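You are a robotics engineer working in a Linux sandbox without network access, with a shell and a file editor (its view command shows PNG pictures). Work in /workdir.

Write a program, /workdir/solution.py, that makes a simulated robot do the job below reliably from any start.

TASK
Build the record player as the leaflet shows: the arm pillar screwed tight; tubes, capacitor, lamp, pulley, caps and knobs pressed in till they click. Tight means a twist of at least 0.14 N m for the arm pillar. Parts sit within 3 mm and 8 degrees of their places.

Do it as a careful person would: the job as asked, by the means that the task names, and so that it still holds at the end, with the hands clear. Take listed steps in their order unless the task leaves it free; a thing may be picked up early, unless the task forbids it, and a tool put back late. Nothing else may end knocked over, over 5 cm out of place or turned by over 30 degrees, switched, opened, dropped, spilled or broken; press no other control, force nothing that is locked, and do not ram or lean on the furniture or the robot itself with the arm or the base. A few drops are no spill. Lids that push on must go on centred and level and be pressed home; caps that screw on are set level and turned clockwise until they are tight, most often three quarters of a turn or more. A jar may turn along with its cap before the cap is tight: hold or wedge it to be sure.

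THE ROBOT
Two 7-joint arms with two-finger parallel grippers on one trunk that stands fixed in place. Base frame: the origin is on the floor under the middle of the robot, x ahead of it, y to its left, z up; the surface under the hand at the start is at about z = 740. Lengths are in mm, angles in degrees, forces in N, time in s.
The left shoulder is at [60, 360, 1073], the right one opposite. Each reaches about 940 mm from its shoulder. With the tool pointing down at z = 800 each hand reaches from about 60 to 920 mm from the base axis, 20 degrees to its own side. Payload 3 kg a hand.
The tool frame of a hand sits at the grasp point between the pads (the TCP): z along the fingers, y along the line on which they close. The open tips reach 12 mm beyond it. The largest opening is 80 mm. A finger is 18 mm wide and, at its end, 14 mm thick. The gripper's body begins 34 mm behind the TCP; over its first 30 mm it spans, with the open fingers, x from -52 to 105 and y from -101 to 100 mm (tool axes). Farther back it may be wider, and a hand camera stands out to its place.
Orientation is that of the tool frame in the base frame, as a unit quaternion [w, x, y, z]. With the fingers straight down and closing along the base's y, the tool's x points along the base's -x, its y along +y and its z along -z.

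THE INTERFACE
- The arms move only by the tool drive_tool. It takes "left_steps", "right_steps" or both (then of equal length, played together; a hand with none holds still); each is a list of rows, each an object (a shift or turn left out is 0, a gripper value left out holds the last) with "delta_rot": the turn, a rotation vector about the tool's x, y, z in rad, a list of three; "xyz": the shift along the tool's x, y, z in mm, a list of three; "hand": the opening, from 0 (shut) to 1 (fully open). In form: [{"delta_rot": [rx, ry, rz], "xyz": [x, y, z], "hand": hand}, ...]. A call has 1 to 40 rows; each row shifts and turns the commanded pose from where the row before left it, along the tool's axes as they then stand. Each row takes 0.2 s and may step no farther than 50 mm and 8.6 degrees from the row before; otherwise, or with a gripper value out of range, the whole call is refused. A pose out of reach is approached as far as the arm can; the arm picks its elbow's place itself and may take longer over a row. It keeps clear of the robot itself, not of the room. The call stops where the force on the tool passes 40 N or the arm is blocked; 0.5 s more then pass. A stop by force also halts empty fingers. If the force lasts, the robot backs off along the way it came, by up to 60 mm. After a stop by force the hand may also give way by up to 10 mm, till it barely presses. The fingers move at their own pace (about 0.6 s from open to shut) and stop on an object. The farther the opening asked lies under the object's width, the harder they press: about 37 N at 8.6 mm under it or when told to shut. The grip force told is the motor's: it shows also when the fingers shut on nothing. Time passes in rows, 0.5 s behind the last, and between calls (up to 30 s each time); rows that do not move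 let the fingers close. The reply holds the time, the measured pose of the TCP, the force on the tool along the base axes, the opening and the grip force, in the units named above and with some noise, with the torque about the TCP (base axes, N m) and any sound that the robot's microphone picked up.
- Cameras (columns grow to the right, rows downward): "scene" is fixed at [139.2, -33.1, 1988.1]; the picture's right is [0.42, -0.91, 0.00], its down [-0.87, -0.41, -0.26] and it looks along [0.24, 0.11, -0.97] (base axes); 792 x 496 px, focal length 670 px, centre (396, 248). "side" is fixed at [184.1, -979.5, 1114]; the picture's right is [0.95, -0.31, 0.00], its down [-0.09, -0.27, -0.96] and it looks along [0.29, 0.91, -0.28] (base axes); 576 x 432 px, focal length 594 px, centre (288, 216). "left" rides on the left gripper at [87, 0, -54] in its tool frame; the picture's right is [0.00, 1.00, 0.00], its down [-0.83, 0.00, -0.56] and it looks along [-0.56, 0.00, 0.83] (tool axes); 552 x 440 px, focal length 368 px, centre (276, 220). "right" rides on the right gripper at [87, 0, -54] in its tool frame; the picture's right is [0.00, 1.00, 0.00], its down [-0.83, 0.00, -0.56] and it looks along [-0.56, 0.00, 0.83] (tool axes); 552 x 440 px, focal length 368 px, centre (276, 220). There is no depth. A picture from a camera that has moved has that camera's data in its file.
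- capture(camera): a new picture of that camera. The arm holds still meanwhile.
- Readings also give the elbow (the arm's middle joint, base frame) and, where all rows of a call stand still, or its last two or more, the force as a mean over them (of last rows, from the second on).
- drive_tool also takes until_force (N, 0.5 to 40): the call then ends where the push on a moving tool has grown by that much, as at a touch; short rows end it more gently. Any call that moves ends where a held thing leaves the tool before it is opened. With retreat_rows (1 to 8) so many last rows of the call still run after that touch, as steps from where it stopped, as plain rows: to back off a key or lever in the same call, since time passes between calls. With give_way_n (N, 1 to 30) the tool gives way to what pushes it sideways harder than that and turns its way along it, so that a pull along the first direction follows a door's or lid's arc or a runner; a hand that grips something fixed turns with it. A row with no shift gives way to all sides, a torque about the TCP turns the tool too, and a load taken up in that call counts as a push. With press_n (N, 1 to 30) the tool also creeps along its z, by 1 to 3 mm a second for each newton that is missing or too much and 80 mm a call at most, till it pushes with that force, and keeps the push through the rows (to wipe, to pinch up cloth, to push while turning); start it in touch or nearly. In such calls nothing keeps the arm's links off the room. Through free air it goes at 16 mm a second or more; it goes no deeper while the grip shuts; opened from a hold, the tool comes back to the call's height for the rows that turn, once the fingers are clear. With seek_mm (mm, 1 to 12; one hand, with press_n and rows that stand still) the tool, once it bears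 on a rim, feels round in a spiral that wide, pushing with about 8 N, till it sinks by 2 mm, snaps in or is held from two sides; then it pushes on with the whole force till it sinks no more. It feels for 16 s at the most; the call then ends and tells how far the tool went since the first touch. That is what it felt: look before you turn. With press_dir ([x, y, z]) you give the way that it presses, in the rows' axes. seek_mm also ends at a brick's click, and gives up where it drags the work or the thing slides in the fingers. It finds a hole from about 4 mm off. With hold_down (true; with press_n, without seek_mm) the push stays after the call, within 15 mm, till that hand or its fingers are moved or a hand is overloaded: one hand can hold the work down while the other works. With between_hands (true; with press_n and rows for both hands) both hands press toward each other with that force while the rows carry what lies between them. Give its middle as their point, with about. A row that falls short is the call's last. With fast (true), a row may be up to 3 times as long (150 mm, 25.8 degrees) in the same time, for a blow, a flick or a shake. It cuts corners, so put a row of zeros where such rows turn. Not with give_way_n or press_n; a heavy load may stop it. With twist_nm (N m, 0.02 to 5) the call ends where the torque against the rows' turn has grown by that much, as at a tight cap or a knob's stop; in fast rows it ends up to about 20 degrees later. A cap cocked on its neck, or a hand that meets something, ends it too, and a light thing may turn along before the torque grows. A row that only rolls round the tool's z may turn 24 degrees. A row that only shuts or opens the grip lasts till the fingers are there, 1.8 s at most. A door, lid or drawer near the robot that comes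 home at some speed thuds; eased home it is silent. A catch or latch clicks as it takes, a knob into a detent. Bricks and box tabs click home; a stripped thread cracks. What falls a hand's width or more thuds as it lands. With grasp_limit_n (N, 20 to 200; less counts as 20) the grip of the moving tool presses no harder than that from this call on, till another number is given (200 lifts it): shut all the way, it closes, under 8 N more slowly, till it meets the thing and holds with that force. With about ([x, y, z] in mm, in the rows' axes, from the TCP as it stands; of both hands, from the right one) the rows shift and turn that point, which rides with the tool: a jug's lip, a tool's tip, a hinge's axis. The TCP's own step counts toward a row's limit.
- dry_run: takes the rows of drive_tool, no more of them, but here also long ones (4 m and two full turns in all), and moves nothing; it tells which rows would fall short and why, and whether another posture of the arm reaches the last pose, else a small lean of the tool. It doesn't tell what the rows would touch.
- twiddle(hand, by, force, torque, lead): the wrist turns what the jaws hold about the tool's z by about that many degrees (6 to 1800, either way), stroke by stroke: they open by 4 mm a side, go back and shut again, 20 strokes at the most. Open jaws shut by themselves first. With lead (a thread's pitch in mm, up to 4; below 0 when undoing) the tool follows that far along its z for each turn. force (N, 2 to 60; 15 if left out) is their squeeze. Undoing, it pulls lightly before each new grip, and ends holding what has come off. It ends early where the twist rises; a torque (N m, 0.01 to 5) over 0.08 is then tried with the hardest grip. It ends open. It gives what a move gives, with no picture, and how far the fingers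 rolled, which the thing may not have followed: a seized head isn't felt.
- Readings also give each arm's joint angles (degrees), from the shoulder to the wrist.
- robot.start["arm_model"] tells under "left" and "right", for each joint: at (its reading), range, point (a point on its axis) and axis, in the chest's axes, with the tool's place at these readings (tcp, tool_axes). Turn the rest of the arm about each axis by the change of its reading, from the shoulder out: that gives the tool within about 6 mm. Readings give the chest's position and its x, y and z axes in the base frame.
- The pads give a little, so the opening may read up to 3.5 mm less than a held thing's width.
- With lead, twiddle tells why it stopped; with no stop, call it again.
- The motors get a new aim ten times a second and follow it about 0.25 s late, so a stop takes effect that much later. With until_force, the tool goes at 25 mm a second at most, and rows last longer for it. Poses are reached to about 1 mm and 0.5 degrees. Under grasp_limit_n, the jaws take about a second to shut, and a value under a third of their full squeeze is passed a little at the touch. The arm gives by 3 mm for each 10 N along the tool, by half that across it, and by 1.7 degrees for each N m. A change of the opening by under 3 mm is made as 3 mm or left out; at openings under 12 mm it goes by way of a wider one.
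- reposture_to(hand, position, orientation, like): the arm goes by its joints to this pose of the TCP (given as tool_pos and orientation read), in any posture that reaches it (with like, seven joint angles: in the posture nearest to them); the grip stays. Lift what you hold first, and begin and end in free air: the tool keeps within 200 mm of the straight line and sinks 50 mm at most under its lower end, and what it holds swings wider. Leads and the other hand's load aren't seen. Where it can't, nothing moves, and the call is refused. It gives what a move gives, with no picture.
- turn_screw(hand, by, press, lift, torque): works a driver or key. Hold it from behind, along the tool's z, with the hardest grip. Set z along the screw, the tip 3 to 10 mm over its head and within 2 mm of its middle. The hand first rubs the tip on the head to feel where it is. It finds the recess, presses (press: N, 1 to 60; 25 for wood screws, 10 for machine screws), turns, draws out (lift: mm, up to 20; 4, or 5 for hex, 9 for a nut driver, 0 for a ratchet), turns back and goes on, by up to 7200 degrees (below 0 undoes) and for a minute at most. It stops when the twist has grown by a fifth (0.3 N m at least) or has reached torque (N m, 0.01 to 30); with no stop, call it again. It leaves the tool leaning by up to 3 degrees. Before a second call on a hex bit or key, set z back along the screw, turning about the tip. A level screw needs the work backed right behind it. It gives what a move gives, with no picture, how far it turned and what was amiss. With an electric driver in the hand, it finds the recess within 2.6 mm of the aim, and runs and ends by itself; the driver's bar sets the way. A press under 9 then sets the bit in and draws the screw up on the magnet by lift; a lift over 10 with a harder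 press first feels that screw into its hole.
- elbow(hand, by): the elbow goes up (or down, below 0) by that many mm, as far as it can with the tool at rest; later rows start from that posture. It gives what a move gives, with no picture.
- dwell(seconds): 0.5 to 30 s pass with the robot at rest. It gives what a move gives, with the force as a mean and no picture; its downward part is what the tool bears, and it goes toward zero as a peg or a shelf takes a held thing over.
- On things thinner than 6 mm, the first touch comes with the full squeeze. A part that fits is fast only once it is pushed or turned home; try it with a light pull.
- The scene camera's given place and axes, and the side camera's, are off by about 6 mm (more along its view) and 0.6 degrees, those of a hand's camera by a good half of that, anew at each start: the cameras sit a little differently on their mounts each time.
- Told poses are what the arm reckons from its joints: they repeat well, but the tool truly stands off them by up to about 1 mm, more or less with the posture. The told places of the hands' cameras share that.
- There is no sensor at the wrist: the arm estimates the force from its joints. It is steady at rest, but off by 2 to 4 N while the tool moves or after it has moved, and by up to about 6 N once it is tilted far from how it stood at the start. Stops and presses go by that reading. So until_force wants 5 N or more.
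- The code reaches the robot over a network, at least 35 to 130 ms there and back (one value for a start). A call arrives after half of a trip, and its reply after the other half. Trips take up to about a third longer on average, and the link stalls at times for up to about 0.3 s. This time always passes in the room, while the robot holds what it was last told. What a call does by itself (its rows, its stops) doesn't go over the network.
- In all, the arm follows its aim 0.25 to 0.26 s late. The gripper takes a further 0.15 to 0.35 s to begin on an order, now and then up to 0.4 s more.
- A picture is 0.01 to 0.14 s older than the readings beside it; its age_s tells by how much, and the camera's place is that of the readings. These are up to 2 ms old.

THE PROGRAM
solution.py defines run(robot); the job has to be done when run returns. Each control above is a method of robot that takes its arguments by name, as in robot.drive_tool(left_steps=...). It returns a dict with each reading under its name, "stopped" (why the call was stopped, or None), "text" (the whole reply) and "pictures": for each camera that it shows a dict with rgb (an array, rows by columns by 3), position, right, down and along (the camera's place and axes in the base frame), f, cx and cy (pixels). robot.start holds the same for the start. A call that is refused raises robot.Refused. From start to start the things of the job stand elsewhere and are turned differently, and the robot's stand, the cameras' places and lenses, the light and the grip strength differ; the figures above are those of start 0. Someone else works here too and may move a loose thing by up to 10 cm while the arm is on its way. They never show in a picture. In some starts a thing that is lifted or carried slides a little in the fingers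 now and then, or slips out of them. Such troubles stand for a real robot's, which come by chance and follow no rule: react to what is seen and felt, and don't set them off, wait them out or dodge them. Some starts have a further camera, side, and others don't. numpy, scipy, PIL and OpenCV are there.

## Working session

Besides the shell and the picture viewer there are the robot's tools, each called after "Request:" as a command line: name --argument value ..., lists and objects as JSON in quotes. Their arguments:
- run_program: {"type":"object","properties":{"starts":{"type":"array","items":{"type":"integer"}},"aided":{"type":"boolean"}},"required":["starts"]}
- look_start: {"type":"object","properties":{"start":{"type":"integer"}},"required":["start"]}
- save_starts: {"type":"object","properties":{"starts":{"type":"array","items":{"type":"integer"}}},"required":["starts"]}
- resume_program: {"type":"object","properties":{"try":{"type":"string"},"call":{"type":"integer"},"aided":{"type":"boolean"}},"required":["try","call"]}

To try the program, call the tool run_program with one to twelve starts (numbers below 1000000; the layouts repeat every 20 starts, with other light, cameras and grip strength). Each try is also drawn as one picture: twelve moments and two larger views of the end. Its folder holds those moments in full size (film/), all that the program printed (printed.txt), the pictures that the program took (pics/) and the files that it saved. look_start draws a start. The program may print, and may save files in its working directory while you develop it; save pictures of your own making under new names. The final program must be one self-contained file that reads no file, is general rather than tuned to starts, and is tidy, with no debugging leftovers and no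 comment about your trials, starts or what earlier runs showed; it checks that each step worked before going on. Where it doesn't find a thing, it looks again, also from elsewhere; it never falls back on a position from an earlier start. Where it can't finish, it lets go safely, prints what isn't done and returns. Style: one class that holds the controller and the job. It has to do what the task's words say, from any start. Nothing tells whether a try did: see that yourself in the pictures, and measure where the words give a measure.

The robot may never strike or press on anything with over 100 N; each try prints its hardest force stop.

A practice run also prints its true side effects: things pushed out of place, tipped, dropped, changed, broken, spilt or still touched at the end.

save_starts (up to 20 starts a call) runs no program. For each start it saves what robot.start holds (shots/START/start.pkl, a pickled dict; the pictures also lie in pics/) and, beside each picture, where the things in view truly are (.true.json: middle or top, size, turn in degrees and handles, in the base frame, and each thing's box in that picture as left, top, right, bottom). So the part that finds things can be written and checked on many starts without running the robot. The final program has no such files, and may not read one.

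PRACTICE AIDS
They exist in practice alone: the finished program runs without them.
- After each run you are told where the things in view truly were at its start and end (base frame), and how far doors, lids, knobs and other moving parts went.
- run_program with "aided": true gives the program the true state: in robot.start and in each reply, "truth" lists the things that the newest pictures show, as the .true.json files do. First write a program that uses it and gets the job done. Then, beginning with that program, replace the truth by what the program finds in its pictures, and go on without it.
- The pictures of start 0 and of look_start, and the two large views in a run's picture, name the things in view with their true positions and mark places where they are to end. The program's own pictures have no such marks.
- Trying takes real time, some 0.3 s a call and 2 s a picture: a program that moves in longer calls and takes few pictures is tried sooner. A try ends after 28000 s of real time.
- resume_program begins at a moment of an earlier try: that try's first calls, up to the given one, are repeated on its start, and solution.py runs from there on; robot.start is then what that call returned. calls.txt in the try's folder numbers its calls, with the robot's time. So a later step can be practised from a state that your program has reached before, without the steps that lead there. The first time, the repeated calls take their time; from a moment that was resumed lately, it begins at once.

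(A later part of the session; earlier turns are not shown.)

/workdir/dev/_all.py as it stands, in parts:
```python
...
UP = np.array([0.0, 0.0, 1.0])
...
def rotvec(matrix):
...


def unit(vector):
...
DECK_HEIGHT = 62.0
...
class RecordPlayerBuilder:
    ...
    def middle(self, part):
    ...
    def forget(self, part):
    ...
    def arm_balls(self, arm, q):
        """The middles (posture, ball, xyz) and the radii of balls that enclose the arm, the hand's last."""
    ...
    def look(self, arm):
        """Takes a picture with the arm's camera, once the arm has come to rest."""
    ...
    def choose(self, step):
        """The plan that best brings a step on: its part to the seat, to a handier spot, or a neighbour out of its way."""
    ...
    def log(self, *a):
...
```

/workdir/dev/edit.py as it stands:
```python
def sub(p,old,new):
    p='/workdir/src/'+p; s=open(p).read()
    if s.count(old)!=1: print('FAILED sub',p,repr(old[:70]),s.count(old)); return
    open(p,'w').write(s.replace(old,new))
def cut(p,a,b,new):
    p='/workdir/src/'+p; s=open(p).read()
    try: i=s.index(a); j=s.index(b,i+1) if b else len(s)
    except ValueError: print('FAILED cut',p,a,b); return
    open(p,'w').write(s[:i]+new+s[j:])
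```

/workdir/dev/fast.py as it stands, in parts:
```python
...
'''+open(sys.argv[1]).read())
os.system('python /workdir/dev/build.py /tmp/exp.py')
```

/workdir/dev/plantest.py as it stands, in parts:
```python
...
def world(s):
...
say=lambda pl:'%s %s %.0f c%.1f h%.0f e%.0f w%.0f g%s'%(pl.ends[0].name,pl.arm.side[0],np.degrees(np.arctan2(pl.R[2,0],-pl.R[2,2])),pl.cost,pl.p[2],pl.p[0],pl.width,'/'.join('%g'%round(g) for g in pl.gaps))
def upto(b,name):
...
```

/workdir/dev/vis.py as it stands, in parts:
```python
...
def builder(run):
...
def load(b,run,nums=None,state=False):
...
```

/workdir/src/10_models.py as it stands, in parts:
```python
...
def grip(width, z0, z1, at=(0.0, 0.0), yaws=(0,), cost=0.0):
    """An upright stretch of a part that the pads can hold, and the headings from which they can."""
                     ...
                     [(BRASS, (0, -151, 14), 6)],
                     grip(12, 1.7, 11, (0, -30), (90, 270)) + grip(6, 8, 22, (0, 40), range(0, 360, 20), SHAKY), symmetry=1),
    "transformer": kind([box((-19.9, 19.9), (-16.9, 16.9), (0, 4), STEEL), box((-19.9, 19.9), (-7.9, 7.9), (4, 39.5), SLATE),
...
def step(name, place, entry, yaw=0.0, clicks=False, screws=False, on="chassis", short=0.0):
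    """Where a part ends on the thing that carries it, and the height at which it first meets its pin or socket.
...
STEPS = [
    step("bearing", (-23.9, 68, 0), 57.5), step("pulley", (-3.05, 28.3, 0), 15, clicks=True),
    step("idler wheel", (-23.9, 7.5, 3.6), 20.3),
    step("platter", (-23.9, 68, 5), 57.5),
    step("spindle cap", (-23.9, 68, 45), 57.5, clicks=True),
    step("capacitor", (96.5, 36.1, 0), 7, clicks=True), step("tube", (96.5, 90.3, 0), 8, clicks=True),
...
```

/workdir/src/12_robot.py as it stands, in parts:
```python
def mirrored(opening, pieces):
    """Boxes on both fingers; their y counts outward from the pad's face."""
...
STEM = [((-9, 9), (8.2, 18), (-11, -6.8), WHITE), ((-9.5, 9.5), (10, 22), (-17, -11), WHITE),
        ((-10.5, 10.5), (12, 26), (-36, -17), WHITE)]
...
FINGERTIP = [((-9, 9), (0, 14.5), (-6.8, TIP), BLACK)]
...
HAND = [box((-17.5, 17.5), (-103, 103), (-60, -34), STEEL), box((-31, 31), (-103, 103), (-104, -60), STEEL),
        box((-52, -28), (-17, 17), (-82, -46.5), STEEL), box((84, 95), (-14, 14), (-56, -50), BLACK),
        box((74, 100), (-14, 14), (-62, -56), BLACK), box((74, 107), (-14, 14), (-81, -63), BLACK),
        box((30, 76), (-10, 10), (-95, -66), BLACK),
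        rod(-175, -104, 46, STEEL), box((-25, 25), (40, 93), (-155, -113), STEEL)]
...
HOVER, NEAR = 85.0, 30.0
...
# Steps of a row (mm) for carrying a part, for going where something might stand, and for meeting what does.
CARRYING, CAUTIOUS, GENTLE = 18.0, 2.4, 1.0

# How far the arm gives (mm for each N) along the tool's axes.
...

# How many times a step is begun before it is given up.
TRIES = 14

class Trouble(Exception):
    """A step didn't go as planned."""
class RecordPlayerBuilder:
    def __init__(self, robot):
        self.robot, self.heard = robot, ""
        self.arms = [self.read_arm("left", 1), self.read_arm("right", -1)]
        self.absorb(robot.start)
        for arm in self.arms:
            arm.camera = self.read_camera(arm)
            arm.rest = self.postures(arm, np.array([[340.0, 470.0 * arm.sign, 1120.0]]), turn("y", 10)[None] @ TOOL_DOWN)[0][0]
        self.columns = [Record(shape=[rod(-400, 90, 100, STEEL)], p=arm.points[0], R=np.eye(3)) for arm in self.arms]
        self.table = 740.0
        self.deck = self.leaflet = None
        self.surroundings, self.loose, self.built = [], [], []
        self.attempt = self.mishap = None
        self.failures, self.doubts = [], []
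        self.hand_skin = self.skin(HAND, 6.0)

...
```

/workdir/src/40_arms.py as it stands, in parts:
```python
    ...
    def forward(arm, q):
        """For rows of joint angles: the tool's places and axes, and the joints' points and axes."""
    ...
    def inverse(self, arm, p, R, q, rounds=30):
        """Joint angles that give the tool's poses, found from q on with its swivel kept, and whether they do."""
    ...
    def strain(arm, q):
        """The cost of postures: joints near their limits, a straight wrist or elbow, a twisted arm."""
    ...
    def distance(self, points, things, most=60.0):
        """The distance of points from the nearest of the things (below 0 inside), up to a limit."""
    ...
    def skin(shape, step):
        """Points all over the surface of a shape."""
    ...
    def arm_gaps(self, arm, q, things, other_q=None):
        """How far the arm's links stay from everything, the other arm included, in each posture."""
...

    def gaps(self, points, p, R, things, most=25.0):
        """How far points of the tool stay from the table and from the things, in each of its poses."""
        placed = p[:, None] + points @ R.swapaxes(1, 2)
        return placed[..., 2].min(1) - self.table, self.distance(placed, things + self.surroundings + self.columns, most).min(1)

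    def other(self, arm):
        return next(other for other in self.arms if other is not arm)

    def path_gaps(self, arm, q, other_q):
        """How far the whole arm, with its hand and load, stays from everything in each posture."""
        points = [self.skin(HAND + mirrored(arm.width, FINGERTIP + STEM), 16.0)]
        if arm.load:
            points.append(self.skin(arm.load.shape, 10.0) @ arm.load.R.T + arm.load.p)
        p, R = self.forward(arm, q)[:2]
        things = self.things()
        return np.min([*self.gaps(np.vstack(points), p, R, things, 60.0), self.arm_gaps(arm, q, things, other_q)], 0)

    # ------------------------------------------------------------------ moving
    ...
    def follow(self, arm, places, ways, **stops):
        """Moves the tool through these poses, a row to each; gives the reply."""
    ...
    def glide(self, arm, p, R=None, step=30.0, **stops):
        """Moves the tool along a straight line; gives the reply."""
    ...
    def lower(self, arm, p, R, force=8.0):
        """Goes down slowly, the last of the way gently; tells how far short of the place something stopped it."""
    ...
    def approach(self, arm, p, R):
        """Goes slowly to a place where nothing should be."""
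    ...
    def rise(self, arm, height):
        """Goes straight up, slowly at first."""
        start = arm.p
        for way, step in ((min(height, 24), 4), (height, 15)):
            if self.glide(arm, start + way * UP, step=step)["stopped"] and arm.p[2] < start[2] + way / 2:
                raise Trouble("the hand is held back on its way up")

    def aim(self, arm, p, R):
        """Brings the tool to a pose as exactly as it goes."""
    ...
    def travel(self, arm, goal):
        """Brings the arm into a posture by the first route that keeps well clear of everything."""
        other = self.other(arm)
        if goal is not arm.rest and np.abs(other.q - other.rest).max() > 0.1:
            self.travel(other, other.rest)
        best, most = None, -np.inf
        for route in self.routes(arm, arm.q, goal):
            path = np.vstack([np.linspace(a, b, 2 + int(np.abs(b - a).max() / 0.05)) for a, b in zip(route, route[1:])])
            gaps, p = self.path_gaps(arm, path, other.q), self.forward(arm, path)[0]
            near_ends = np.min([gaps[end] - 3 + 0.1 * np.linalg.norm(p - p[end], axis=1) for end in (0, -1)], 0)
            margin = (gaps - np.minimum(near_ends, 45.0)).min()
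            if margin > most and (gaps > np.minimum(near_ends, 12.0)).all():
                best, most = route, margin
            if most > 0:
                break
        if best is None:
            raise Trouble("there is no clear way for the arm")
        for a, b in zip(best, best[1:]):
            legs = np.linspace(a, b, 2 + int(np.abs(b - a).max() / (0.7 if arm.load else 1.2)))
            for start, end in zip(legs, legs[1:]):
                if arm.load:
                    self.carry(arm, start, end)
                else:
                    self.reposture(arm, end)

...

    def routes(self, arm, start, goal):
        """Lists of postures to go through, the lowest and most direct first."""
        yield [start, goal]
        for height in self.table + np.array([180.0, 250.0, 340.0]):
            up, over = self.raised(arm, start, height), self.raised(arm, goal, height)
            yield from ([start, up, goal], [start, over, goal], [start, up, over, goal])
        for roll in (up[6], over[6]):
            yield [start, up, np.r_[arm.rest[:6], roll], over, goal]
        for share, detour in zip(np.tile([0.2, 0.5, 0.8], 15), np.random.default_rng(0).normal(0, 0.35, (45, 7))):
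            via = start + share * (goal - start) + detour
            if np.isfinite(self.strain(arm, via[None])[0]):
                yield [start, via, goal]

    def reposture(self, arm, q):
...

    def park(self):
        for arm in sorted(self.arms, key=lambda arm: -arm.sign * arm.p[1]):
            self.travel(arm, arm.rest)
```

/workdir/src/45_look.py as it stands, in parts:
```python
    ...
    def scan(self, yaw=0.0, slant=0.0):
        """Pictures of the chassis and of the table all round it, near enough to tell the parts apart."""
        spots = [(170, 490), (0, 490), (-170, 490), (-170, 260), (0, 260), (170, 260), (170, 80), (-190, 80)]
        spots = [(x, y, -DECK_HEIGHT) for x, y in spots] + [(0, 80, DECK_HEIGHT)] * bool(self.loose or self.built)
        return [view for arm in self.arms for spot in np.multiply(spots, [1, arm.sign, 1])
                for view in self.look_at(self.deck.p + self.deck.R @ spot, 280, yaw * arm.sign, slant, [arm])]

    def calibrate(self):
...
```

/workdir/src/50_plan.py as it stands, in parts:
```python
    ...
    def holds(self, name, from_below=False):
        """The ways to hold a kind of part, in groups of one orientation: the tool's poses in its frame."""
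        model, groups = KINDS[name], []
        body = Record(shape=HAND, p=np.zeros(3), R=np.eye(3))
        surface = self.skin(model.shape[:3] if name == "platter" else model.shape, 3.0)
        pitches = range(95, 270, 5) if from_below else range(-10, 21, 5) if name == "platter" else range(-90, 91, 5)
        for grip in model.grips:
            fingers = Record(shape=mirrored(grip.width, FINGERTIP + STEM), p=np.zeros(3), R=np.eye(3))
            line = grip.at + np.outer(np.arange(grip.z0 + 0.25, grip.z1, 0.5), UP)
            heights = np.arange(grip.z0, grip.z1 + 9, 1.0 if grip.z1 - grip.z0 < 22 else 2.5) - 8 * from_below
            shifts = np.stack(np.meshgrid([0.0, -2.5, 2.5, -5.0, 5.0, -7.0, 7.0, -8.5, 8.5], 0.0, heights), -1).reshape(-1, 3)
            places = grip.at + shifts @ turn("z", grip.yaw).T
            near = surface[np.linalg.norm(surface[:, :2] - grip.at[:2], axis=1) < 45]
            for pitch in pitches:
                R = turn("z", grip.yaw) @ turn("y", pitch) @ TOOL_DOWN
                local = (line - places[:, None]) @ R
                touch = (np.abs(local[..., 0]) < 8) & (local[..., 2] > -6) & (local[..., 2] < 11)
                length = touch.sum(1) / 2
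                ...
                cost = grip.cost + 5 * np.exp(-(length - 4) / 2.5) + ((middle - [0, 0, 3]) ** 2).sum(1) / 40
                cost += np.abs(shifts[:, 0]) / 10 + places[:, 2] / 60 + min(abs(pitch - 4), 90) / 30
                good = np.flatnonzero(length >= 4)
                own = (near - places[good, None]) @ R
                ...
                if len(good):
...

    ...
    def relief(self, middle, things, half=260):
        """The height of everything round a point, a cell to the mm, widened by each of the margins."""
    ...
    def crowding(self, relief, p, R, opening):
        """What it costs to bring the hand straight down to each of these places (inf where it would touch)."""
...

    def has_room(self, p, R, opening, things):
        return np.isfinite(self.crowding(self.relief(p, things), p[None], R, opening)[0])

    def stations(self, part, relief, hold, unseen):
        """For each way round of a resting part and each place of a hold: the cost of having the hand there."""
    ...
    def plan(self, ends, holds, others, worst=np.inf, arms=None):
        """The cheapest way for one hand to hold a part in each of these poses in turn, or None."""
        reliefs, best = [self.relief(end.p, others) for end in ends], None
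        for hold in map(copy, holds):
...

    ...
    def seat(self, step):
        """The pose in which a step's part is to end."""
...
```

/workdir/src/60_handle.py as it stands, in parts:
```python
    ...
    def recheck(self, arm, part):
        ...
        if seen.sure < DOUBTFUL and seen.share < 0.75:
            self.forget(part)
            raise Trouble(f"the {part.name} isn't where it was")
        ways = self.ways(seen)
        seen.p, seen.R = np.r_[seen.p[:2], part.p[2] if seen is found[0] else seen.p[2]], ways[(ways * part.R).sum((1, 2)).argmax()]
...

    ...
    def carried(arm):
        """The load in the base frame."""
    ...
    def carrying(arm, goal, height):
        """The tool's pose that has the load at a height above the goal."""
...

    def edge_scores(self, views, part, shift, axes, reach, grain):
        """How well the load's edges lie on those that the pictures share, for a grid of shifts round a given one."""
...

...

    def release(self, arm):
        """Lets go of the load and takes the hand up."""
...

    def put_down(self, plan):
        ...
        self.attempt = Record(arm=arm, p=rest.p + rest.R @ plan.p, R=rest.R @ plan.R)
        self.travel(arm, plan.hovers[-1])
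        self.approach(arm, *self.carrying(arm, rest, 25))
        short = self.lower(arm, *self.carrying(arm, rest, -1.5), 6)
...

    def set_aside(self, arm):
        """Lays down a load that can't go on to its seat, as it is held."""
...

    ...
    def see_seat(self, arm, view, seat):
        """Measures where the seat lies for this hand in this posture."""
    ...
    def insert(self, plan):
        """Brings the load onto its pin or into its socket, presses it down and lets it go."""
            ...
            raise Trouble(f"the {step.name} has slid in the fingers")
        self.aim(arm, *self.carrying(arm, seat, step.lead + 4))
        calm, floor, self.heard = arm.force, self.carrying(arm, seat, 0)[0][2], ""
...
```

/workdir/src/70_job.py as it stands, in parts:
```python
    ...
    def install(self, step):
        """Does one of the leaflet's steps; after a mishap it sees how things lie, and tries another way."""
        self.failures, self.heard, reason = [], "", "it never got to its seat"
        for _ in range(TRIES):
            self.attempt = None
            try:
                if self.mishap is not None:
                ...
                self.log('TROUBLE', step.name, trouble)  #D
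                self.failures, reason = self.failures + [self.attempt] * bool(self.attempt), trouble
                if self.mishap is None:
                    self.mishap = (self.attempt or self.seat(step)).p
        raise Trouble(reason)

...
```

```bash
cd /workdir
cat > dev/t.py <<'EOF'
import sys; sys.path.insert(0,'/workdir/dev')
from edit import *
# travel without loads; low carry
cut('40_arms.py','''        for a, b in zip(best, best[1:]):
            legs''','''    def routes(self''','''        for a, b in zip(best, best[1:]):
            for q in np.linspace(a, b, 2 + int(np.abs(b - a).max() / 1.2))[1:]:
                self.reposture(arm, q)

''')
sub('40_arms.py','''    def path_gaps(self, arm, q, other_q):
        """How far the whole arm, with its hand and load, stays from everything in each posture."""
        points = [self.skin(HAND + mirrored(arm.width, FINGERTIP + STEM), 16.0)]
        if arm.load:
            points.append(self.skin(arm.load.shape, 10.0) @ arm.load.R.T + arm.load.p)
        p, R = self.forward(arm, q)[:2]
        things = self.things()
        return np.min([*self.gaps(np.vstack(points), p, R, things, 60.0), self.arm_gaps(arm, q, things, other_q)], 0)
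''','''    def hand_gaps(self, arm, p, R, most):
        """How far the hand with its load stays from the table and from everything else, in each of the tool's poses."""
        points = self.skin(HAND + mirrored(arm.width, FINGERTIP + STEM), 16.0)
        if arm.load:
            points = np.vstack([points, self.skin(arm.load.shape, 10.0) @ arm.load.R.T + arm.load.p])
        placed = p[:, None] + points @ R.swapaxes(1, 2)
        return np.minimum(placed[..., 2] - self.table, self.distance(placed, self.things() + self.surroundings + self.columns, most)).min(1)

    def path_gaps(self, arm, q, other_q):
        """How far the whole arm stays from everything in each posture."""
        return np.minimum(self.hand_gaps(arm, *self.forward(arm, q)[:2], 60.0), self.arm_gaps(arm, q, self.things(), other_q))
''')
cut('40_arms.py','''    def gaps(self, points''','''    def other(self''','')
sub('40_arms.py','''    def park(self):''','''    def low_way(self, arm, goal, bow):
        """The postures, a row apart, in which the load goes along a line or bow to a goal, just clear of everything; or None."""
        centre, (p, R) = self.middle(arm.load), self.forward(arm, np.linspace(arm.q, goal, 21))[:2]
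        start, end = (p + R @ centre)[[0, -1]]
        turning = 20 * np.degrees(np.linalg.norm(rotvec(R[1:] @ R[:-1].swapaxes(1, 2)), axis=1)).max()
        share = np.linspace(0, 1, 3 + int(max(turning / 5, math.hypot(*(end - start)[:2], 3 * bow) / CARRYING)))[:, None]
        q, ends = arm.q + share * (goal - arm.q), p[[0, -1], 2]
        R = self.forward(arm, q)[1]
        p = start + share * (end - start) + bow * np.sin(np.pi * share) * unit(np.cross(UP, end - start)) - R @ centre
        p[:, 2], tight = self.table, np.arange(len(p))
        p[[0, -1], 2] = ends
        while len(tight) and p[:, 2].max() < self.table + 400:
            lack = LEEWAY - self.hand_gaps(arm, p[tight], R[tight], LEEWAY)
            p[tight, 2] += lack + 3 * (lack > 0)
            tight = tight[lack > 0]
        rows = np.arange(len(p))
        p[:, 2] = (p[:, 2] - CARRYING * np.maximum(np.abs(rows - rows[:, None]) - 1, 0)).max(1)
        q, reached = self.inverse(arm, p, R, q)
        sound = reached.all() and np.isfinite(self.strain(arm, q)).all() and np.abs(np.diff(q, axis=0)).max() < 0.3
        return q if sound and self.path_gaps(arm, q, self.other(arm).q).min() > 5 else None

    def hazard(self, arm, q):
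        """How much the load would risk on a way if it fell: by its height, and by the nearness of the table's edge."""
        p, R = self.forward(arm, q)[:2]
        middles = p + R @ self.middle(arm.load)
        room = self.distance(middles * [1, 1, 0] + self.table * UP, self.surroundings + list(filter(None, [self.leaflet])), 200.0)
        return ((middles[:, 2] - self.table) / np.maximum(room, 10)).sum()

    def carry(self, arm, p, R, like):
        """Takes the load to just above a pose of the tool, low and at an easy pace, so that it wouldn't fall far if it slipped."""
        goal = self.inverse(arm, p[None], R[None], like[None])[0][0]
        ways = [q for q in (self.low_way(arm, goal, bow) for bow in (0, 60, -60, 130, -130, 220, -220)) if q is not None]
        if not ways:
            raise Trouble(f"there is no clear way to carry the {arm.load.name}")
        way = min(ways, key=lambda q: self.hazard(arm, q))
        self.log('   way', len(ways), len(way), self.hazard(arm, way), self.forward(arm, way)[0][::4, 2] - self.table)  #D
        self.rise(arm, self.forward(arm, way[:1])[0][0, 2] - arm.p[2])
        for leg in np.array_split(way[1:], math.ceil(len(way) / 12)):
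            places, axes = self.forward(arm, leg)[:2]
            if self.follow(arm, places, axes)["stopped"]:
                raise Trouble(f"the arm was stopped while it carried the {arm.load.name}")
            self.log('   carry', len(leg), np.degrees(arm.q - leg[-1]), np.linalg.norm(arm.p - places[-1]))  #D
            self.swivel(arm, leg[-1])

    def swivel(self, arm, q):
        """Brings back an elbow that has strayed from a posture, with the tool all but at rest."""
        count = int(np.abs(q - arm.q).max() / 0.25)
        if count:
            p, R = self.forward(arm, np.tile(q, (count + 1, 1)))[:2]
            for between in self.inverse(arm, p, R, np.linspace(arm.q, q, count + 2)[1:])[0]:
                self.reposture(arm, between)

    def park(self):''')
sub('12_robot.py','''CARRYING, CAUTIOUS, GENTLE = 18.0, 2.4, 1.0
''','''CARRYING, CAUTIOUS, GENTLE = 12.0, 2.4, 1.0

# How far a carried part and its hand keep from everything.
LEEWAY = 16.0
''')
sub('40_arms.py','''            if self.glide(arm, start + way * UP, step=step)["stopped"] and arm.p[2] < start[2] + way / 2:''',
'''            if start[2] + way > arm.p[2] + 2 and self.glide(arm, start + way * UP, step=step)["stopped"] and arm.p[2] < start[2] + way / 2:''')
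# handling
sub('60_handle.py','''        self.forget(part)
        self.rise(arm, HOVER)
        return True''','''        self.forget(part)
        return True''')
cut('60_handle.py','''    def edge_scores(''','''    def release(''','')
cut('60_handle.py','''        self.travel(arm, plan.hovers[-1])
        self.approach(arm, *self.carrying(arm, rest, 25))''','''    def set_aside(''','''        self.carry(arm, *self.carrying(arm, rest, 0), plan.hovers[-1])
        short = self.lower(arm, *self.carrying(arm, rest, -1.5), 6)
        self.log('put down', rest.p, short)  #D
        self.loose.append(self.carried(arm))
        self.loose[-1].p[2], self.loose[-1].R = rest.p[2], rest.R
        if short > 5:
            self.mishap = rest.p
        self.release(arm)

''')
cut('60_handle.py','''        self.travel(arm, plan.hovers[-1])
        views = [self.look(arm)]''','''        self.aim(arm, *self.carrying(arm, seat, step.lead + 4))''','''        self.carry(arm, *self.carrying(arm, seat, step.lead + 14), plan.hovers[-1])
        self.approach(arm, *self.carrying(arm, seat, step.lead + 14))
        self.see_seat(arm, self.look(arm), seat)
''')
sub('50_plan.py','''    def has_room(self, p, R, opening, things):
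        return np.isfinite(self.crowding(self.relief(p, things), p[None], R, opening)[0])

''','')
sub('50_plan.py','''cost += np.abs(shifts[:, 0]) / 10 + places[:, 2] / 60 +''','''cost += np.abs(shifts[:, 0]) / 10 + np.abs(places[:, 2] - surface[:, 2].mean()) / 30 +''')
sub('10_models.py','''grip(12, 1.7, 11, (0, -30), (90, 270)) + grip(6,''','''grip(12, 1.7, 11, (0, -65), (90, 270)) + grip(12, 1.7, 11, (0, -30), (90, 270), 1.0)
                     + grip(6,''')
EOF
python dev/t.py; grep -n "self.gaps(\|has_room\|see_slide" src/*.py; cat > dev/carrytest.py <<'EOF'
"""carrytest.py S...: low ways for all planned moves"""
from plantest import *
def fake(b,pl):
    arm,part=pl.arm,pl.ends[0]; R=pl.ways[0]@pl.R; p=part.p+pl.ways[0]@pl.p
    arm.q=b.inverse(arm,p[None],R[None],pl.hovers[0][None])[0][0]; arm.p,arm.R,arm.width=p,R,pl.width
    arm.load=Record(name=part.name,shape=part.shape,p=-pl.p@pl.R,R=pl.R.T)
    g=copy(pl.ends[-1]); g.R=pl.ways[-1]
    p,R=b.carrying(arm,g,g.step.lead+14 if g.step else 0); goal=b.inverse(arm,p[None],R[None],pl.hovers[-1][None])[0][0]
    t0=time.time(); bows=(0,60,-60,130,-130,220,-220); W=[(bow,b.low_way(arm,goal,bow)) for bow in bows]; W=[(b.hazard(arm,q),bow,q) for bow,q in W if q is not None]
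    if W:
        h,bow,q=min(W,key=lambda w:w[0]); p,R=b.forward(arm,q)[:2]; z=(p+R@b.middle(arm.load))[:,2]-b.table
        s='%s:%d/%d h%.0f b%d z%.0f/%.0f'%(part.name[:5],len(W),len(q),h,bow,z[0],z.max())
    else: s='NOWAY '+say(pl)
    arm.load=None; arm.q=arm.rest; return s,time.time()-t0
if __name__=='__main__':
  for s in sys.argv[1:]:
    b=world(s); out=[]; T=0
    for st in STEPS:
        for k in range(4):
            try: pl=b.choose(st)
            except Trouble as e: out.append('NONE '+str(e)); break
            b.forget(pl.ends[0]); o,t=fake(b,pl); out.append(o); T+=t
            if pl.ends[-1].step: break
            r=pl.ends[-1]; b.loose.append(Record(name=r.name,shape=r.shape,p=r.p,R=pl.ways[-1]))
        b.built.append(b.seat(st))
    print(s,round(T),'s:','; '.join(out),flush=True)
EOF
(python dev/carrytest.py 0 2 & ALL=0 python dev/carrytest.py 3 5; wait)
```

```text
0 29 s: beari:6/32 h13 b60 z29/149; pulle:7/40 h18 b130 z28/132; idler:6/46 h16 b60 z24/144; platt:6/36 h19 b-60 z39/158; spind:6/24 h12 b60 z27/146; capac:7/37 h21 b0 z36/127; tube:6/55 h29 b-60 z34/141; tube:4/21 h14 b0 z91/97; tube:7/35 h18 b0 z34/142; lamp:7/44 h24 b0 z64/151; lamp:6/38 h25 b-60 z36/170; trans:6/35 h17 b0 z39/120; speed:6/39 h12 b-60 z28/104; contr:7/17 h9 b0 z56/105; contr:7/13 h9 b0 z34/105; arm p:6/60 h25 b60 z32/126; arm r:7/33 h11 b0 z41/113; tone :7/26 h10 b60 z32/154; count:6/38 h14 b60 z26/150; pivot:7/27 h11 b0 z28/149
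3 33 s: beari:5/25 h11 b60 z30/149; pulle:6/34 h13 b0 z28/144; idler:7/28 h14 b0 z24/143; platt:6/36 h17 b-60 z39/158; spind:7/29 h19 b-60 z72/146; capac:2/38 h19 b0 z35/118; tube:6/40 h15 b0 z34/126; NOWAY tube r 65 c4.2 h41 e2 w27 g8/8; lamp:6/6 h1 b0 z28/28; lamp:7/47 h20 b-60 z28/123; trans:5/34 h18 b-60 z39/119; speed:6/25 h9 b0 z28/104; contr:6/47 h16 b130 z28/105; contr:6/24 h10 b0 z28/105; arm p:7/27 h12 b60 z33/126; arm r:6/21 h14 b-60 z75/113; tone :1/73 h97 b220 z93/145; tone :6/43 h28 b-60 z67/155; count:5/32 h14 b60 z26/150; pivot:6/27 h11 b0 z28/149
2 24 s: beari:7/32 h14 b60 z30/149; pulle:6/38 h16 b60 z42/144; idler:7/34 h17 b60 z24/144; platt:7/32 h17 b0 z39/158; spind:7/20 h16 b0 z62/146; capac:5/43 h25 b130 z35/133; tube:6/45 h17 b60 z35/126; tube:7/54 h25 b60 z35/142; lamp:7/41 h7 b130 z28/36; lamp:7/45 h14 b-60 z28/108; trans:4/43 h24 b130 z39/116; speed:6/37 h11 b0 z28/104; contr:6/38 h12 b0 z28/105; contr:6/31 h14 b0 z28/105; arm p:5/35 h18 b0 z32/125; arm r:6/23 h8 b0 z41/113; tone :6/43 h7 b130 z32/41; tone :6/41 h16 b-60 z33/154; count:5/28 h14 b60 z26/150; pivot:5/18 h9 b0 z28/149
5 26 s: beari:6/22 h11 b0 z45/149; pulle:6/43 h19 b60 z28/145; idler:6/21 h12 b0 z55/145; platt:7/33 h17 b0 z39/158; spind:6/20 h16 b0 z52/146; capac:5/36 h18 b60 z35/125; tube:7/44 h21 b130 z46/126; tube:7/37 h17 b0 z35/126; lamp:7/45 h30 b-60 z39/118; lamp:6/37 h25 b60 z67/179; trans:6/41 h17 b60 z39/123; speed:5/30 h12 b-60 z28/104; contr:6/31 h11 b60 z28/105; contr:6/31 h22 b-60 z28/105; arm p:6/35 h13 b0 z32/126; arm r:7/15 h11 b0 z45/113; tone :5/34 h6 b-60 z32/35; tone :5/44 h14 b130 z32/154; count:5/22 h12 b0 z26/150; pivot:5/30 h13 b0 z28/149
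```

```bash
cd /workdir && grep -n "def low_way\|def carry\|def swivel\|def hazard\|LEEWAY" src/*.py | head; cat > dev/t.py <<'EOF'
from carrytest import *
b=world(3)
for st in STEPS:
    pl=b.choose(st)
    b.forget(pl.ends[0])
    if st is STEPS[7]: break
    b.built.append(b.seat(st))
arm,part=pl.arm,pl.ends[0]; print(say(pl),part.p,np.degrees(pl.hovers))
R=pl.ways[0]@pl.R; p=part.p+pl.ways[0]@pl.p
arm.q=b.inverse(arm,p[None],R[None],pl.hovers[0][None])[0][0]; arm.p,arm.R,arm.width=p,R,pl.width
arm.load=Record(name=part.name,shape=part.shape,p=-pl.p@pl.R,R=pl.R.T)
g=copy(pl.ends[-1]); g.R=pl.ways[-1]
p,R=b.carrying(arm,g,g.step.lead+14); goal=b.inverse(arm,p[None],R[None],pl.hovers[-1][None])[0][0]
inv=b.inverse
def spy(arm,p,R,q,rounds=30):
    q2,ok=inv(arm,p,R,q,rounds); print('reached',ok.mean(),'strain',np.isfinite(b.strain(arm,q2)).mean(),'jump',np.abs(np.diff(q2,axis=0)).max().round(2),'gaps',b.hand_gaps(arm,p,R,60.).min().round(),b.arm_gaps(arm,q2,b.things(),b.other(arm).q)[::4].round()); return q2,ok
b.inverse=spy
for bow in (0,60,-60,130,-130,220,-220): b.low_way(arm,goal,bow)
EOF
python dev/t.py
```

```text
src/12_robot.py:38:LEEWAY = 16.0
src/40_arms.py:270:    def low_way(self, arm, goal, bow):
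src/40_arms.py:282:            lack = LEEWAY - self.hand_gaps(arm, p[tight], R[tight], LEEWAY)
src/40_arms.py:291:    def hazard(self, arm, q):
src/40_arms.py:298:    def carry(self, arm, p, R, like):
src/40_arms.py:314:    def swivel(self, arm, q):
src/60_handle.py:64:    def carrying(arm, goal, height):
tube r 65 c4.2 h41 e2 w27 g8/8 [320.7  396.56 757.22] [[ 42.82  53.54  34.02  89.19 -71.28  28.63  61.83]
 [ 56.64  53.18  -0.1   68.83 -54.67  96.84 -49.84]]
reached 1.0 strain 1.0 jump 0.07 gaps 16.0 [-130. -110.  -74.  -28.    5.   28.   60.   60.   60.]
reached 1.0 strain 1.0 jump 0.05 gaps 16.0 [-130. -127. -100.  -56.  -40.  -10.   40.   60.   60.   60.]
reached 1.0 strain 1.0 jump 0.07 gaps 16.0 [-130.  -99.  -57.  -12.   36.   60.   60.   60.   60.   60.]
reached 0.7291666666666666 strain 0.8541666666666666 jump 0.65 gaps 16.0 [-130. -142. -123.  -82.  -78.  -49.   -0.   45.   60.   60.   60.   60.]
reached 1.0 strain 1.0 jump 0.09 gaps 16.0 [-131.  -91.  -50.   -4.   40.   60.   60.   60.   60.   60.   60.   60.]
reached 0.3484848484848485 strain 0.8333333333333334 jump 0.51 gaps 16.0 [-130. -151. -138.  -99.  -99.  -57.  -14.   21.   24.   32.   43.   58.   60.   60.   60.   60.   60.]
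reached 1.0 strain 1.0 jump 0.09 gaps 12.0 [-131.  -85.  -42.   -1.   42.   60.   60.   60.   60.   60.   60.   60.   60.   60.   60.   60.   60.]
```

```bash
cd /workdir && sed -i '/^inv=b.inverse/,$d' dev/t.py && cat >> dev/t.py <<'EOF'
o=b.other(arm); print(np.degrees(o.q),np.degrees(o.rest),o.side)
print(b.arm_gaps(arm,np.array([arm.q,pl.hovers[0]]),b.things()), b.arm_gaps(arm,np.array([arm.q,pl.hovers[0]]),b.things(),o.q))
print(b.forward(arm,np.array([arm.q,pl.hovers[0]]))[0],p)
EOF
python dev/t.py
```

```text
tube r 65 c4.2 h41 e2 w27 g8/8 [320.7  396.56 757.22] [[ 42.82  53.54  34.02  89.19 -71.28  28.63  61.83]
 [ 56.64  53.18  -0.1   68.83 -54.67  96.84 -49.84]]
[-19.29 -40.78  -0.   146.97  -3.3   83.26 -18.62] [-19.29 -40.78  -0.   146.97  -3.3   83.26 -18.62] left
[47.29 39.94] [47.29 39.94]
[[298.15 362.23 756.85]
 [299.52 364.32 842.02]] [570.09  92.5  863.42]
```

```bash
cd /workdir && cat >> dev/t.py <<'EOF'
P,RR=b.forward(arm,arm.q[None])[:2]; print(RR[0])
print(b.hand_gaps(arm,P+np.outer(np.arange(0,200,20),UP),np.tile(RR,(10,1,1)),60.))
inv=b.inverse
def spy(arm,p,R,q,rounds=30):
    q2,ok=inv(arm,p,R,q,rounds); print(p[::4].round()); return q2,ok
b.inverse=spy; b.low_way(arm,goal,0)
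EOF
python dev/t.py | tail -15
```

```text
[[298.15 362.23 756.85]
 [299.52 364.32 842.02]] [570.09  92.5  863.42]
[[-0.48 -0.84  0.27]
 [-0.73  0.55  0.41]
 [-0.48  0.   -0.87]]
[-0.19  9.76  9.76  9.76  9.76  9.76  9.76  9.76  9.76  9.76]
[[ 298.  362. 1109.]
 [ 330.  330. 1074.]
 [ 362.  298. 1026.]
 [ 394.  266.  978.]
 [ 425.  234.  930.]
 [ 457.  203.  882.]
 [ 489.  171.  834.]
 [ 521.  140.  861.]
 [ 554.  108.  870.]]
```

```bash
cd /workdir && cat > dev/t.py <<'EOF'
import sys; sys.path.insert(0,'/workdir/dev')
from edit import *
sub('40_arms.py','''    def hand_gaps(self, arm, p, R, most):
        """How far the hand with its load stays from the table and from everything else, in each of the tool's poses."""''','''    def hand_gaps(self, arm, p, R, things, most):
        """How far the hand with its load stays from the table and from the things, in each of the tool's poses."""''')
sub('40_arms.py','''self.distance(placed, self.things() + self.surroundings + self.columns, most)).min(1)''','''self.distance(placed, things, most)).min(1)''')
sub('40_arms.py','''        return np.minimum(self.hand_gaps(arm, *self.forward(arm, q)[:2], 60.0), self.arm_gaps(arm, q, self.things(), other_q))''',
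'''        hand = self.hand_gaps(arm, *self.forward(arm, q)[:2], self.things() + self.surroundings + self.columns, 60.0)
        return np.minimum(hand, self.arm_gaps(arm, q, self.things(), other_q))''')
sub('40_arms.py','''self.hand_gaps(arm, p[tight], R[tight], LEEWAY)''','''self.hand_gaps(arm, p[tight], R[tight], self.things(), LEEWAY)''')
sub('40_arms.py','''self.path_gaps(arm, q, self.other(arm).q).min() > 5 else None''','''self.path_gaps(arm, q, self.other(arm).q).min() > 1 else None''')
sub('50_plan.py','''[self.relief(end.p, others) for end in ends]''','''[self.relief(end.p, others + self.columns) for end in ends]''')
EOF
python dev/t.py; sed -i "s/print(s,round(T),'s:','; '.join(out),flush=True)/print(s,round(T),'s:','; '.join(o for o in out if 'NO' in o or int(o.split(' h')[1].split()[0])>32 or ':1\/' in o or int(o.split('\/')[-1])>165),len(out),flush=True)/" dev/carrytest.py; (python dev/carrytest.py 1 3 4 6 7 & ALL=0 python dev/carrytest.py 8 9 11 12 13; wait)
```

```text
1 24 s: arm p:5/43 h31 b0 z32/176 22
8 23 s: capac:5/71 h46 b220 z35/118 20
3 24 s: tone :1/73 h97 b220 z93/145 20
9 20 s:  19
11 19 s:  19
4 23 s:  20
Still running in the background as job /tmp/bash_jobs.1000/26634da79a2f (pid 10158).
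```

```bash
cd /workdir; cat /tmp/bash_jobs.1000/26634da79a2f/stdout; cat /tmp/bash_jobs.1000/26634da79a2f/rc; ps aux | grep carrytest | head -4
```

```text
1 24 s: arm p:5/43 h31 b0 z32/176 22
8 23 s: capac:5/71 h46 b220 z35/118 20
3 24 s: tone :1/73 h97 b220 z93/145 20
9 20 s:  19
11 19 s:  19
4 23 s:  20
12 25 s: NOWAY tone arm l 45 c13.9 h17 e0 w12 g8/8 20
6 26 s: tube:4/48 h42 b0 z56/155; tone :6/57 h36 b0 z44/161 19
13 24 s:  21
7 25 s: tone :5/55 h37 b60 z103/167 19
0
agent    10287  0.0  0.0   4320  2684 ?        S    07:29   0:00 grep carrytest
```

```bash
cd /workdir && cat > dev/noway.py <<'EOF'
from carrytest import *
s,name=sys.argv[1].split(':'); b=world(s); st=upto(b,name); pl=b.choose(st); b.forget(pl.ends[0])
arm,part=pl.arm,pl.ends[0]; print(say(pl),part.p,pl.ends[-1].p,b.deck.p,np.degrees(pl.hovers).round())
R=pl.ways[0]@pl.R; p=part.p+pl.ways[0]@pl.p
arm.q=b.inverse(arm,p[None],R[None],pl.hovers[0][None])[0][0]; arm.p,arm.R,arm.width=p,R,pl.width
arm.load=Record(name=part.name,shape=part.shape,p=-pl.p@pl.R,R=pl.R.T)
g=copy(pl.ends[-1]); g.R=pl.ways[-1]
p,R=b.carrying(arm,g,g.step.lead+14 if g.step else 0); goal=b.inverse(arm,p[None],R[None],pl.hovers[-1][None])[0][0]
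inv=b.inverse
def spy(arm,p,R,q,rounds=30):
    q2,ok=inv(arm,p,R,q,rounds); print('reached %.2f strain %.2f jump %.2f'%(ok.mean(),np.isfinite(b.strain(arm,q2)).mean(),np.abs(np.diff(q2,axis=0)).max()),'gap',b.path_gaps(arm,q2,b.other(arm).q).min().round(),'z',(p[::6,2]-740).round()); return q2,ok
b.inverse=spy
for bow in (0,60,-60,130,-130,220,-220): b.low_way(arm,goal,bow)
EOF
timeout 250 python dev/noway.py "12:tone arm" & ALL=0 timeout 250 python dev/noway.py "3:tone arm"; wait
```

```text
tone arm r 45 c17.0 h20 e0 w6 g8/8 [ 442.52 -255.08  739.92] [434.8  329.91 739.92] [474.86 -50.08 801.92] [[  2.   4.  -0. 157.  70.  49.  26.]
 [ 66.  55.  -0.  75. -66.  34. -82.]]
reached 1.00 strain 1.00 jump 0.08 gap -15.0 z [ 95. 136.  98. 123. 139. 157. 173. 151. 161. 155.  98.]
reached 1.00 strain 1.00 jump 0.08 gap -13.0 z [ 97. 137. 134. 139. 129. 151. 157. 132. 158. 158. 101.]
reached 1.00 strain 1.00 jump 0.08 gap -16.0 z [ 95. 137. 133. 158. 134. 154. 174. 165. 161. 158.  93.]
reached 1.00 strain 1.00 jump 0.07 gap -5.0 z [102. 136. 121. 111. 142. 132. 160. 125. 132. 151.  97.]
reached 1.00 strain 1.00 jump 0.08 gap -10.0 z [ 95. 138. 149. 113. 134. 171. 169. 180. 161. 153.  82.]
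reached 1.00 strain 1.00 jump 0.07 gap 15.0 z [100. 138. 113.  76.  66. 119. 104. 124. 113.  72. 124. 129.  69.]
reached 0.60 strain 0.78 jump 0.63 gap -0.0 z [ 95. 111. 119. 125. 197. 269. 268. 257. 232. 203. 181. 126.  58.]
tone arm l 45 c13.9 h17 e0 w12 g8/8 [ 410.64 -318.39  740.18] [475.7  280.32 740.18] [574.82 -99.91 802.18] [[ 67.  54.   0.  76. -60.  51. -69.]
 [  5.  10.   0. 149.  92.  40.  31.]]
reached 1.00 strain 1.00 jump 0.07 gap -34.0 z [112. 169. 178. 194. 198. 162. 146. 128. 113. 109.  76.]
reached 1.00 strain 1.00 jump 0.07 gap -31.0 z [118. 173. 166. 183. 119. 137. 123. 102.  82. 106.  75.]
reached 1.00 strain 1.00 jump 0.08 gap -30.0 z [ 98. 159. 178. 211. 224. 198. 180. 157. 141. 130.  79.]
reached 1.00 strain 1.00 jump 0.07 gap -25.0 z [121. 175. 167. 119. 114. 112. 101.  85.  67.  93.  76.]
reached 1.00 strain 1.00 jump 0.08 gap -29.0 z [ 95. 157. 171. 194. 235. 231. 206. 171. 153. 135.  86.]
reached 1.00 strain 1.00 jump 0.07 gap -11.0 z [117. 166. 153. 102. 111. 114. 111. 102.  88.  73.  58.  92.  48.]
reached 0.62 strain 0.66 jump 0.66 gap -42.0 z [114. 186. 186. 202. 230. 245. 233. 211. 188. 171. 144. 131.  68.]
```

```bash
cd /workdir && cat > dev/t.py <<'EOF'
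import sys; sys.path.insert(0,'/workdir/dev')
from edit import *
cut('40_arms.py','''        p[:, 2], tight = self.table, np.arange(len(p))''','''    def hazard(''','''        p[:, 2], rows = self.table, np.arange(len(p))
        p[[0, -1], 2], tight = ends, rows
        while len(tight) and p[:, 2].max() < self.table + 400:
            lack = LEEWAY - self.hand_gaps(arm, p[tight], R[tight], self.things(), LEEWAY)
            p[tight, 2] += lack + 3 * (lack > 0)
            tight = tight[lack > 0]
        for _ in range(5):
            heights = (p[:, 2] - CARRYING * np.maximum(np.abs(rows - rows[:, None]) - 1, 0)).max(1)
            q, reached = self.inverse(arm, np.c_[p[:, :2], heights], R, q)
            if not (reached.all() and np.isfinite(self.strain(arm, q)).all() and np.abs(np.diff(q, axis=0)).max() < 0.3):
                return None
            gaps = self.path_gaps(arm, q, self.other(arm).q)
            if gaps.min() > 1:
                return q
            p[gaps < 8, 2] = (heights + 16 - gaps)[gaps < 8]
        return None

''')
EOF
python dev/t.py; timeout 250 python dev/noway.py "12:tone arm" | cut -c1-150 | tail -8 ; python dev/build.py
```

```text
reached 1.00 strain 1.00 jump 0.08 gap -99.0 z [307. 341. 282. 210. 235. 231. 206. 171. 153. 135.  86.]
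reached 1.00 strain 1.00 jump 0.08 gap -118.0 z [433. 434. 364. 292. 235. 231. 206. 171. 153. 135.  86.]
reached 1.00 strain 1.00 jump 0.07 gap -11.0 z [117. 166. 153. 102. 111. 114. 111. 102.  88.  73.  58.  92.  48.]
reached 1.00 strain 1.00 jump 0.07 gap -23.0 z [154. 193. 168. 104. 111. 114. 111. 102.  88.  73.  58.  92.  48.]
reached 1.00 strain 1.00 jump 0.07 gap -48.0 z [204. 231. 190. 129. 111. 114. 111. 102.  88.  73.  58.  92.  48.]
reached 1.00 strain 1.00 jump 0.07 gap -90.0 z [279. 291. 242. 170. 111. 114. 111. 102.  88.  73.  58.  92.  48.]
reached 1.00 strain 1.00 jump 0.07 gap -123.0 z [396. 389. 323. 251. 179. 114. 111. 102.  88.  73.  58.  92.  48.]
reached 0.62 strain 0.66 jump 0.66 gap -42.0 z [114. 186. 186. 202. 230. 245. 233. 211. 188. 171. 144. 131.  68.]
1852 lines
```

```bash
cd /workdir && sed -i 's/np.array(\[\[340.0, 470.0 \* arm.sign, 1120.0\]\])/np.array([[330.0, 500.0 * arm.sign, 1260.0]])/' src/12_robot.py && cat > dev/t.py <<'EOF'
from vis import *
b=builder('runs/021_start0')
for a in b.arms:
    print(np.degrees(a.rest),b.strain(a,a.rest[None])); print(b.arm_balls(a,a.rest[None])[0][0].round().tolist())
EOF
python dev/t.py; (timeout 280 python dev/noway.py "12:tone arm" | cut -c1-150 | head -8 & ALL=0 timeout 280 python dev/noway.py "3:tone arm" | cut -c1-150 | head -12; wait)
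```

```text
[-24.38 -37.9    0.01 124.57  -4.2  102.42 -24.95] [0.01]
[[363.0, 500.0, 1447.0], [369.0, 500.0, 1482.0], [287.0, 463.0, 1478.0], [265.0, 513.0, 1482.0], [310.0, 413.0, 1474.0], [206.0, 426.0, 1472.0], [124.0, 389.0, 1467.0], [42.0, 352.0, 1462.0], [-58.0, 307.0, 1373.0], [340.0, 500.0, 1319.0]]
[-24.37 -37.91   0.01 124.58  -4.2  102.42 -24.94] [0.01]
[[363.0, -500.0, 1447.0], [369.0, -500.0, 1482.0], [287.0, -463.0, 1478.0], [310.0, -413.0, 1474.0], [264.0, -513.0, 1482.0], [205.0, -426.0, 1472.0], [124.0, -389.0, 1467.0], [42.0, -352.0, 1462.0], [-58.0, -307.0, 1373.0], [340.0, -500.0, 1319.0]]
tone arm l 0 c7.5 h14 e0 w12 g8/8 [ 410.64 -318.39  740.18] [ 637.13 -221.96  838.18] [574.82 -99.91 802.18] [[  61.   58.   -0.   62.    0.   60. -11
 [  46.   67.    0.   31.   -0.   81.   46.]]
reached 0.55 strain 0.53 jump 0.14 gap 18.0 z [ 77. 123. 139. 137. 137. 137. 155.]
reached 1.00 strain 1.00 jump 0.08 gap 18.0 z [ 90. 139. 132. 125. 137. 137. 155.]
reached 0.16 strain 0.71 jump 0.40 gap -4.0 z [ 65.  95.  95. 123. 139. 139. 155.]
reached 1.00 strain 1.00 jump 0.18 gap 18.0 z [106. 139. 117. 111. 138. 137. 155.]
reached 0.11 strain 0.68 jump 0.45 gap -5.0 z [ 47.  84.  95.  95. 111. 139. 155.]
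reached 1.00 strain 1.00 jump 0.20 gap 17.0 z [101. 139. 113. 110.  66.  68.  98. 137. 130. 153.]
tone arm r 30 c16.3 h21 e0 w6 g8/8 [ 442.52 -255.08  739.92] [434.8  329.91 739.92] [474.86 -50.08 801.92] [[  11.   -0.   -1.  159.   63.   34.   39.
 [  66.   56.    0.   71.  -37.   37. -107.]]
reached 1.00 strain 1.00 jump 0.09 gap 17.0 z [ 96. 137.  99. 125. 140. 159. 174. 152. 160. 155.  98.]
reached 1.00 strain 1.00 jump 0.09 gap 18.0 z [ 99. 137. 134. 140. 128. 151. 156. 131. 158. 158. 101.]
reached 1.00 strain 1.00 jump 0.08 gap 17.0 z [ 96. 138. 133. 157. 133. 154. 174. 164. 160. 158.  93.]
reached 1.00 strain 1.00 jump 0.08 gap 17.0 z [103. 136. 122. 123. 142. 135. 162. 123. 131. 152.  97.]
reached 1.00 strain 1.00 jump 0.08 gap 16.0 z [ 96. 139. 148. 110. 127. 169. 170. 179. 160. 150.  82.]
reached 1.00 strain 0.95 jump 0.11 gap 17.0 z [ 99. 139. 113.  78.  60. 118. 108. 125. 113.  71. 125. 129.  70.]
reached 0.63 strain 0.79 jump 0.75 gap 15.0 z [ 96. 112. 120. 123. 195. 267. 273. 259. 237. 202. 184. 127.  56.]
```

```bash
cd /workdir && cat > dev/t.py <<'EOF'
import sys; sys.path.insert(0,'/workdir/dev')
from edit import *
sub('45_look.py','''        spots = [(x, y, -DECK_HEIGHT) for x, y in spots] + [(0, 80, DECK_HEIGHT)] * bool(self.loose or self.built)
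''','''        spots = [(x, y, -DECK_HEIGHT) for x, y in spots]
        if self.loose or self.built:
            spots += [(0, 80, DECK_HEIGHT), (340, 300, -DECK_HEIGHT), (340, 520, -DECK_HEIGHT)]
''')
sub('70_job.py','''        self.failures, self.heard, reason = [], "", "it never got to its seat"
        for _ in range(TRIES):
            self.attempt = None
''','''        self.failures, self.heard, reason, tries = [], "", "it never got to its seat", TRIES
        while tries > 0:
            self.attempt, tries = None, tries - 1
''')
sub('70_job.py','''                self.failures, reason = self.failures + [self.attempt] * bool(self.attempt), trouble
''','''                self.failures, reason = self.failures + [self.attempt] * bool(self.attempt), trouble
                tries -= 0 if self.attempt else 4
''')
sub('12_robot.py','''# How many times a step is begun before it is given up.
TRIES = 14''','''# How many times a step is begun before it is given up; a time when nothing could even be tried counts for five.
TRIES = 20''')
EOF
python dev/t.py; python dev/build.py; rm -rf runs/021_start3/shot_{2,3,4,5,6,7,8,9}??_* runs/021_start3/shot_1???_* runs/021_start3/pics
```

```text
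1855 lines
```

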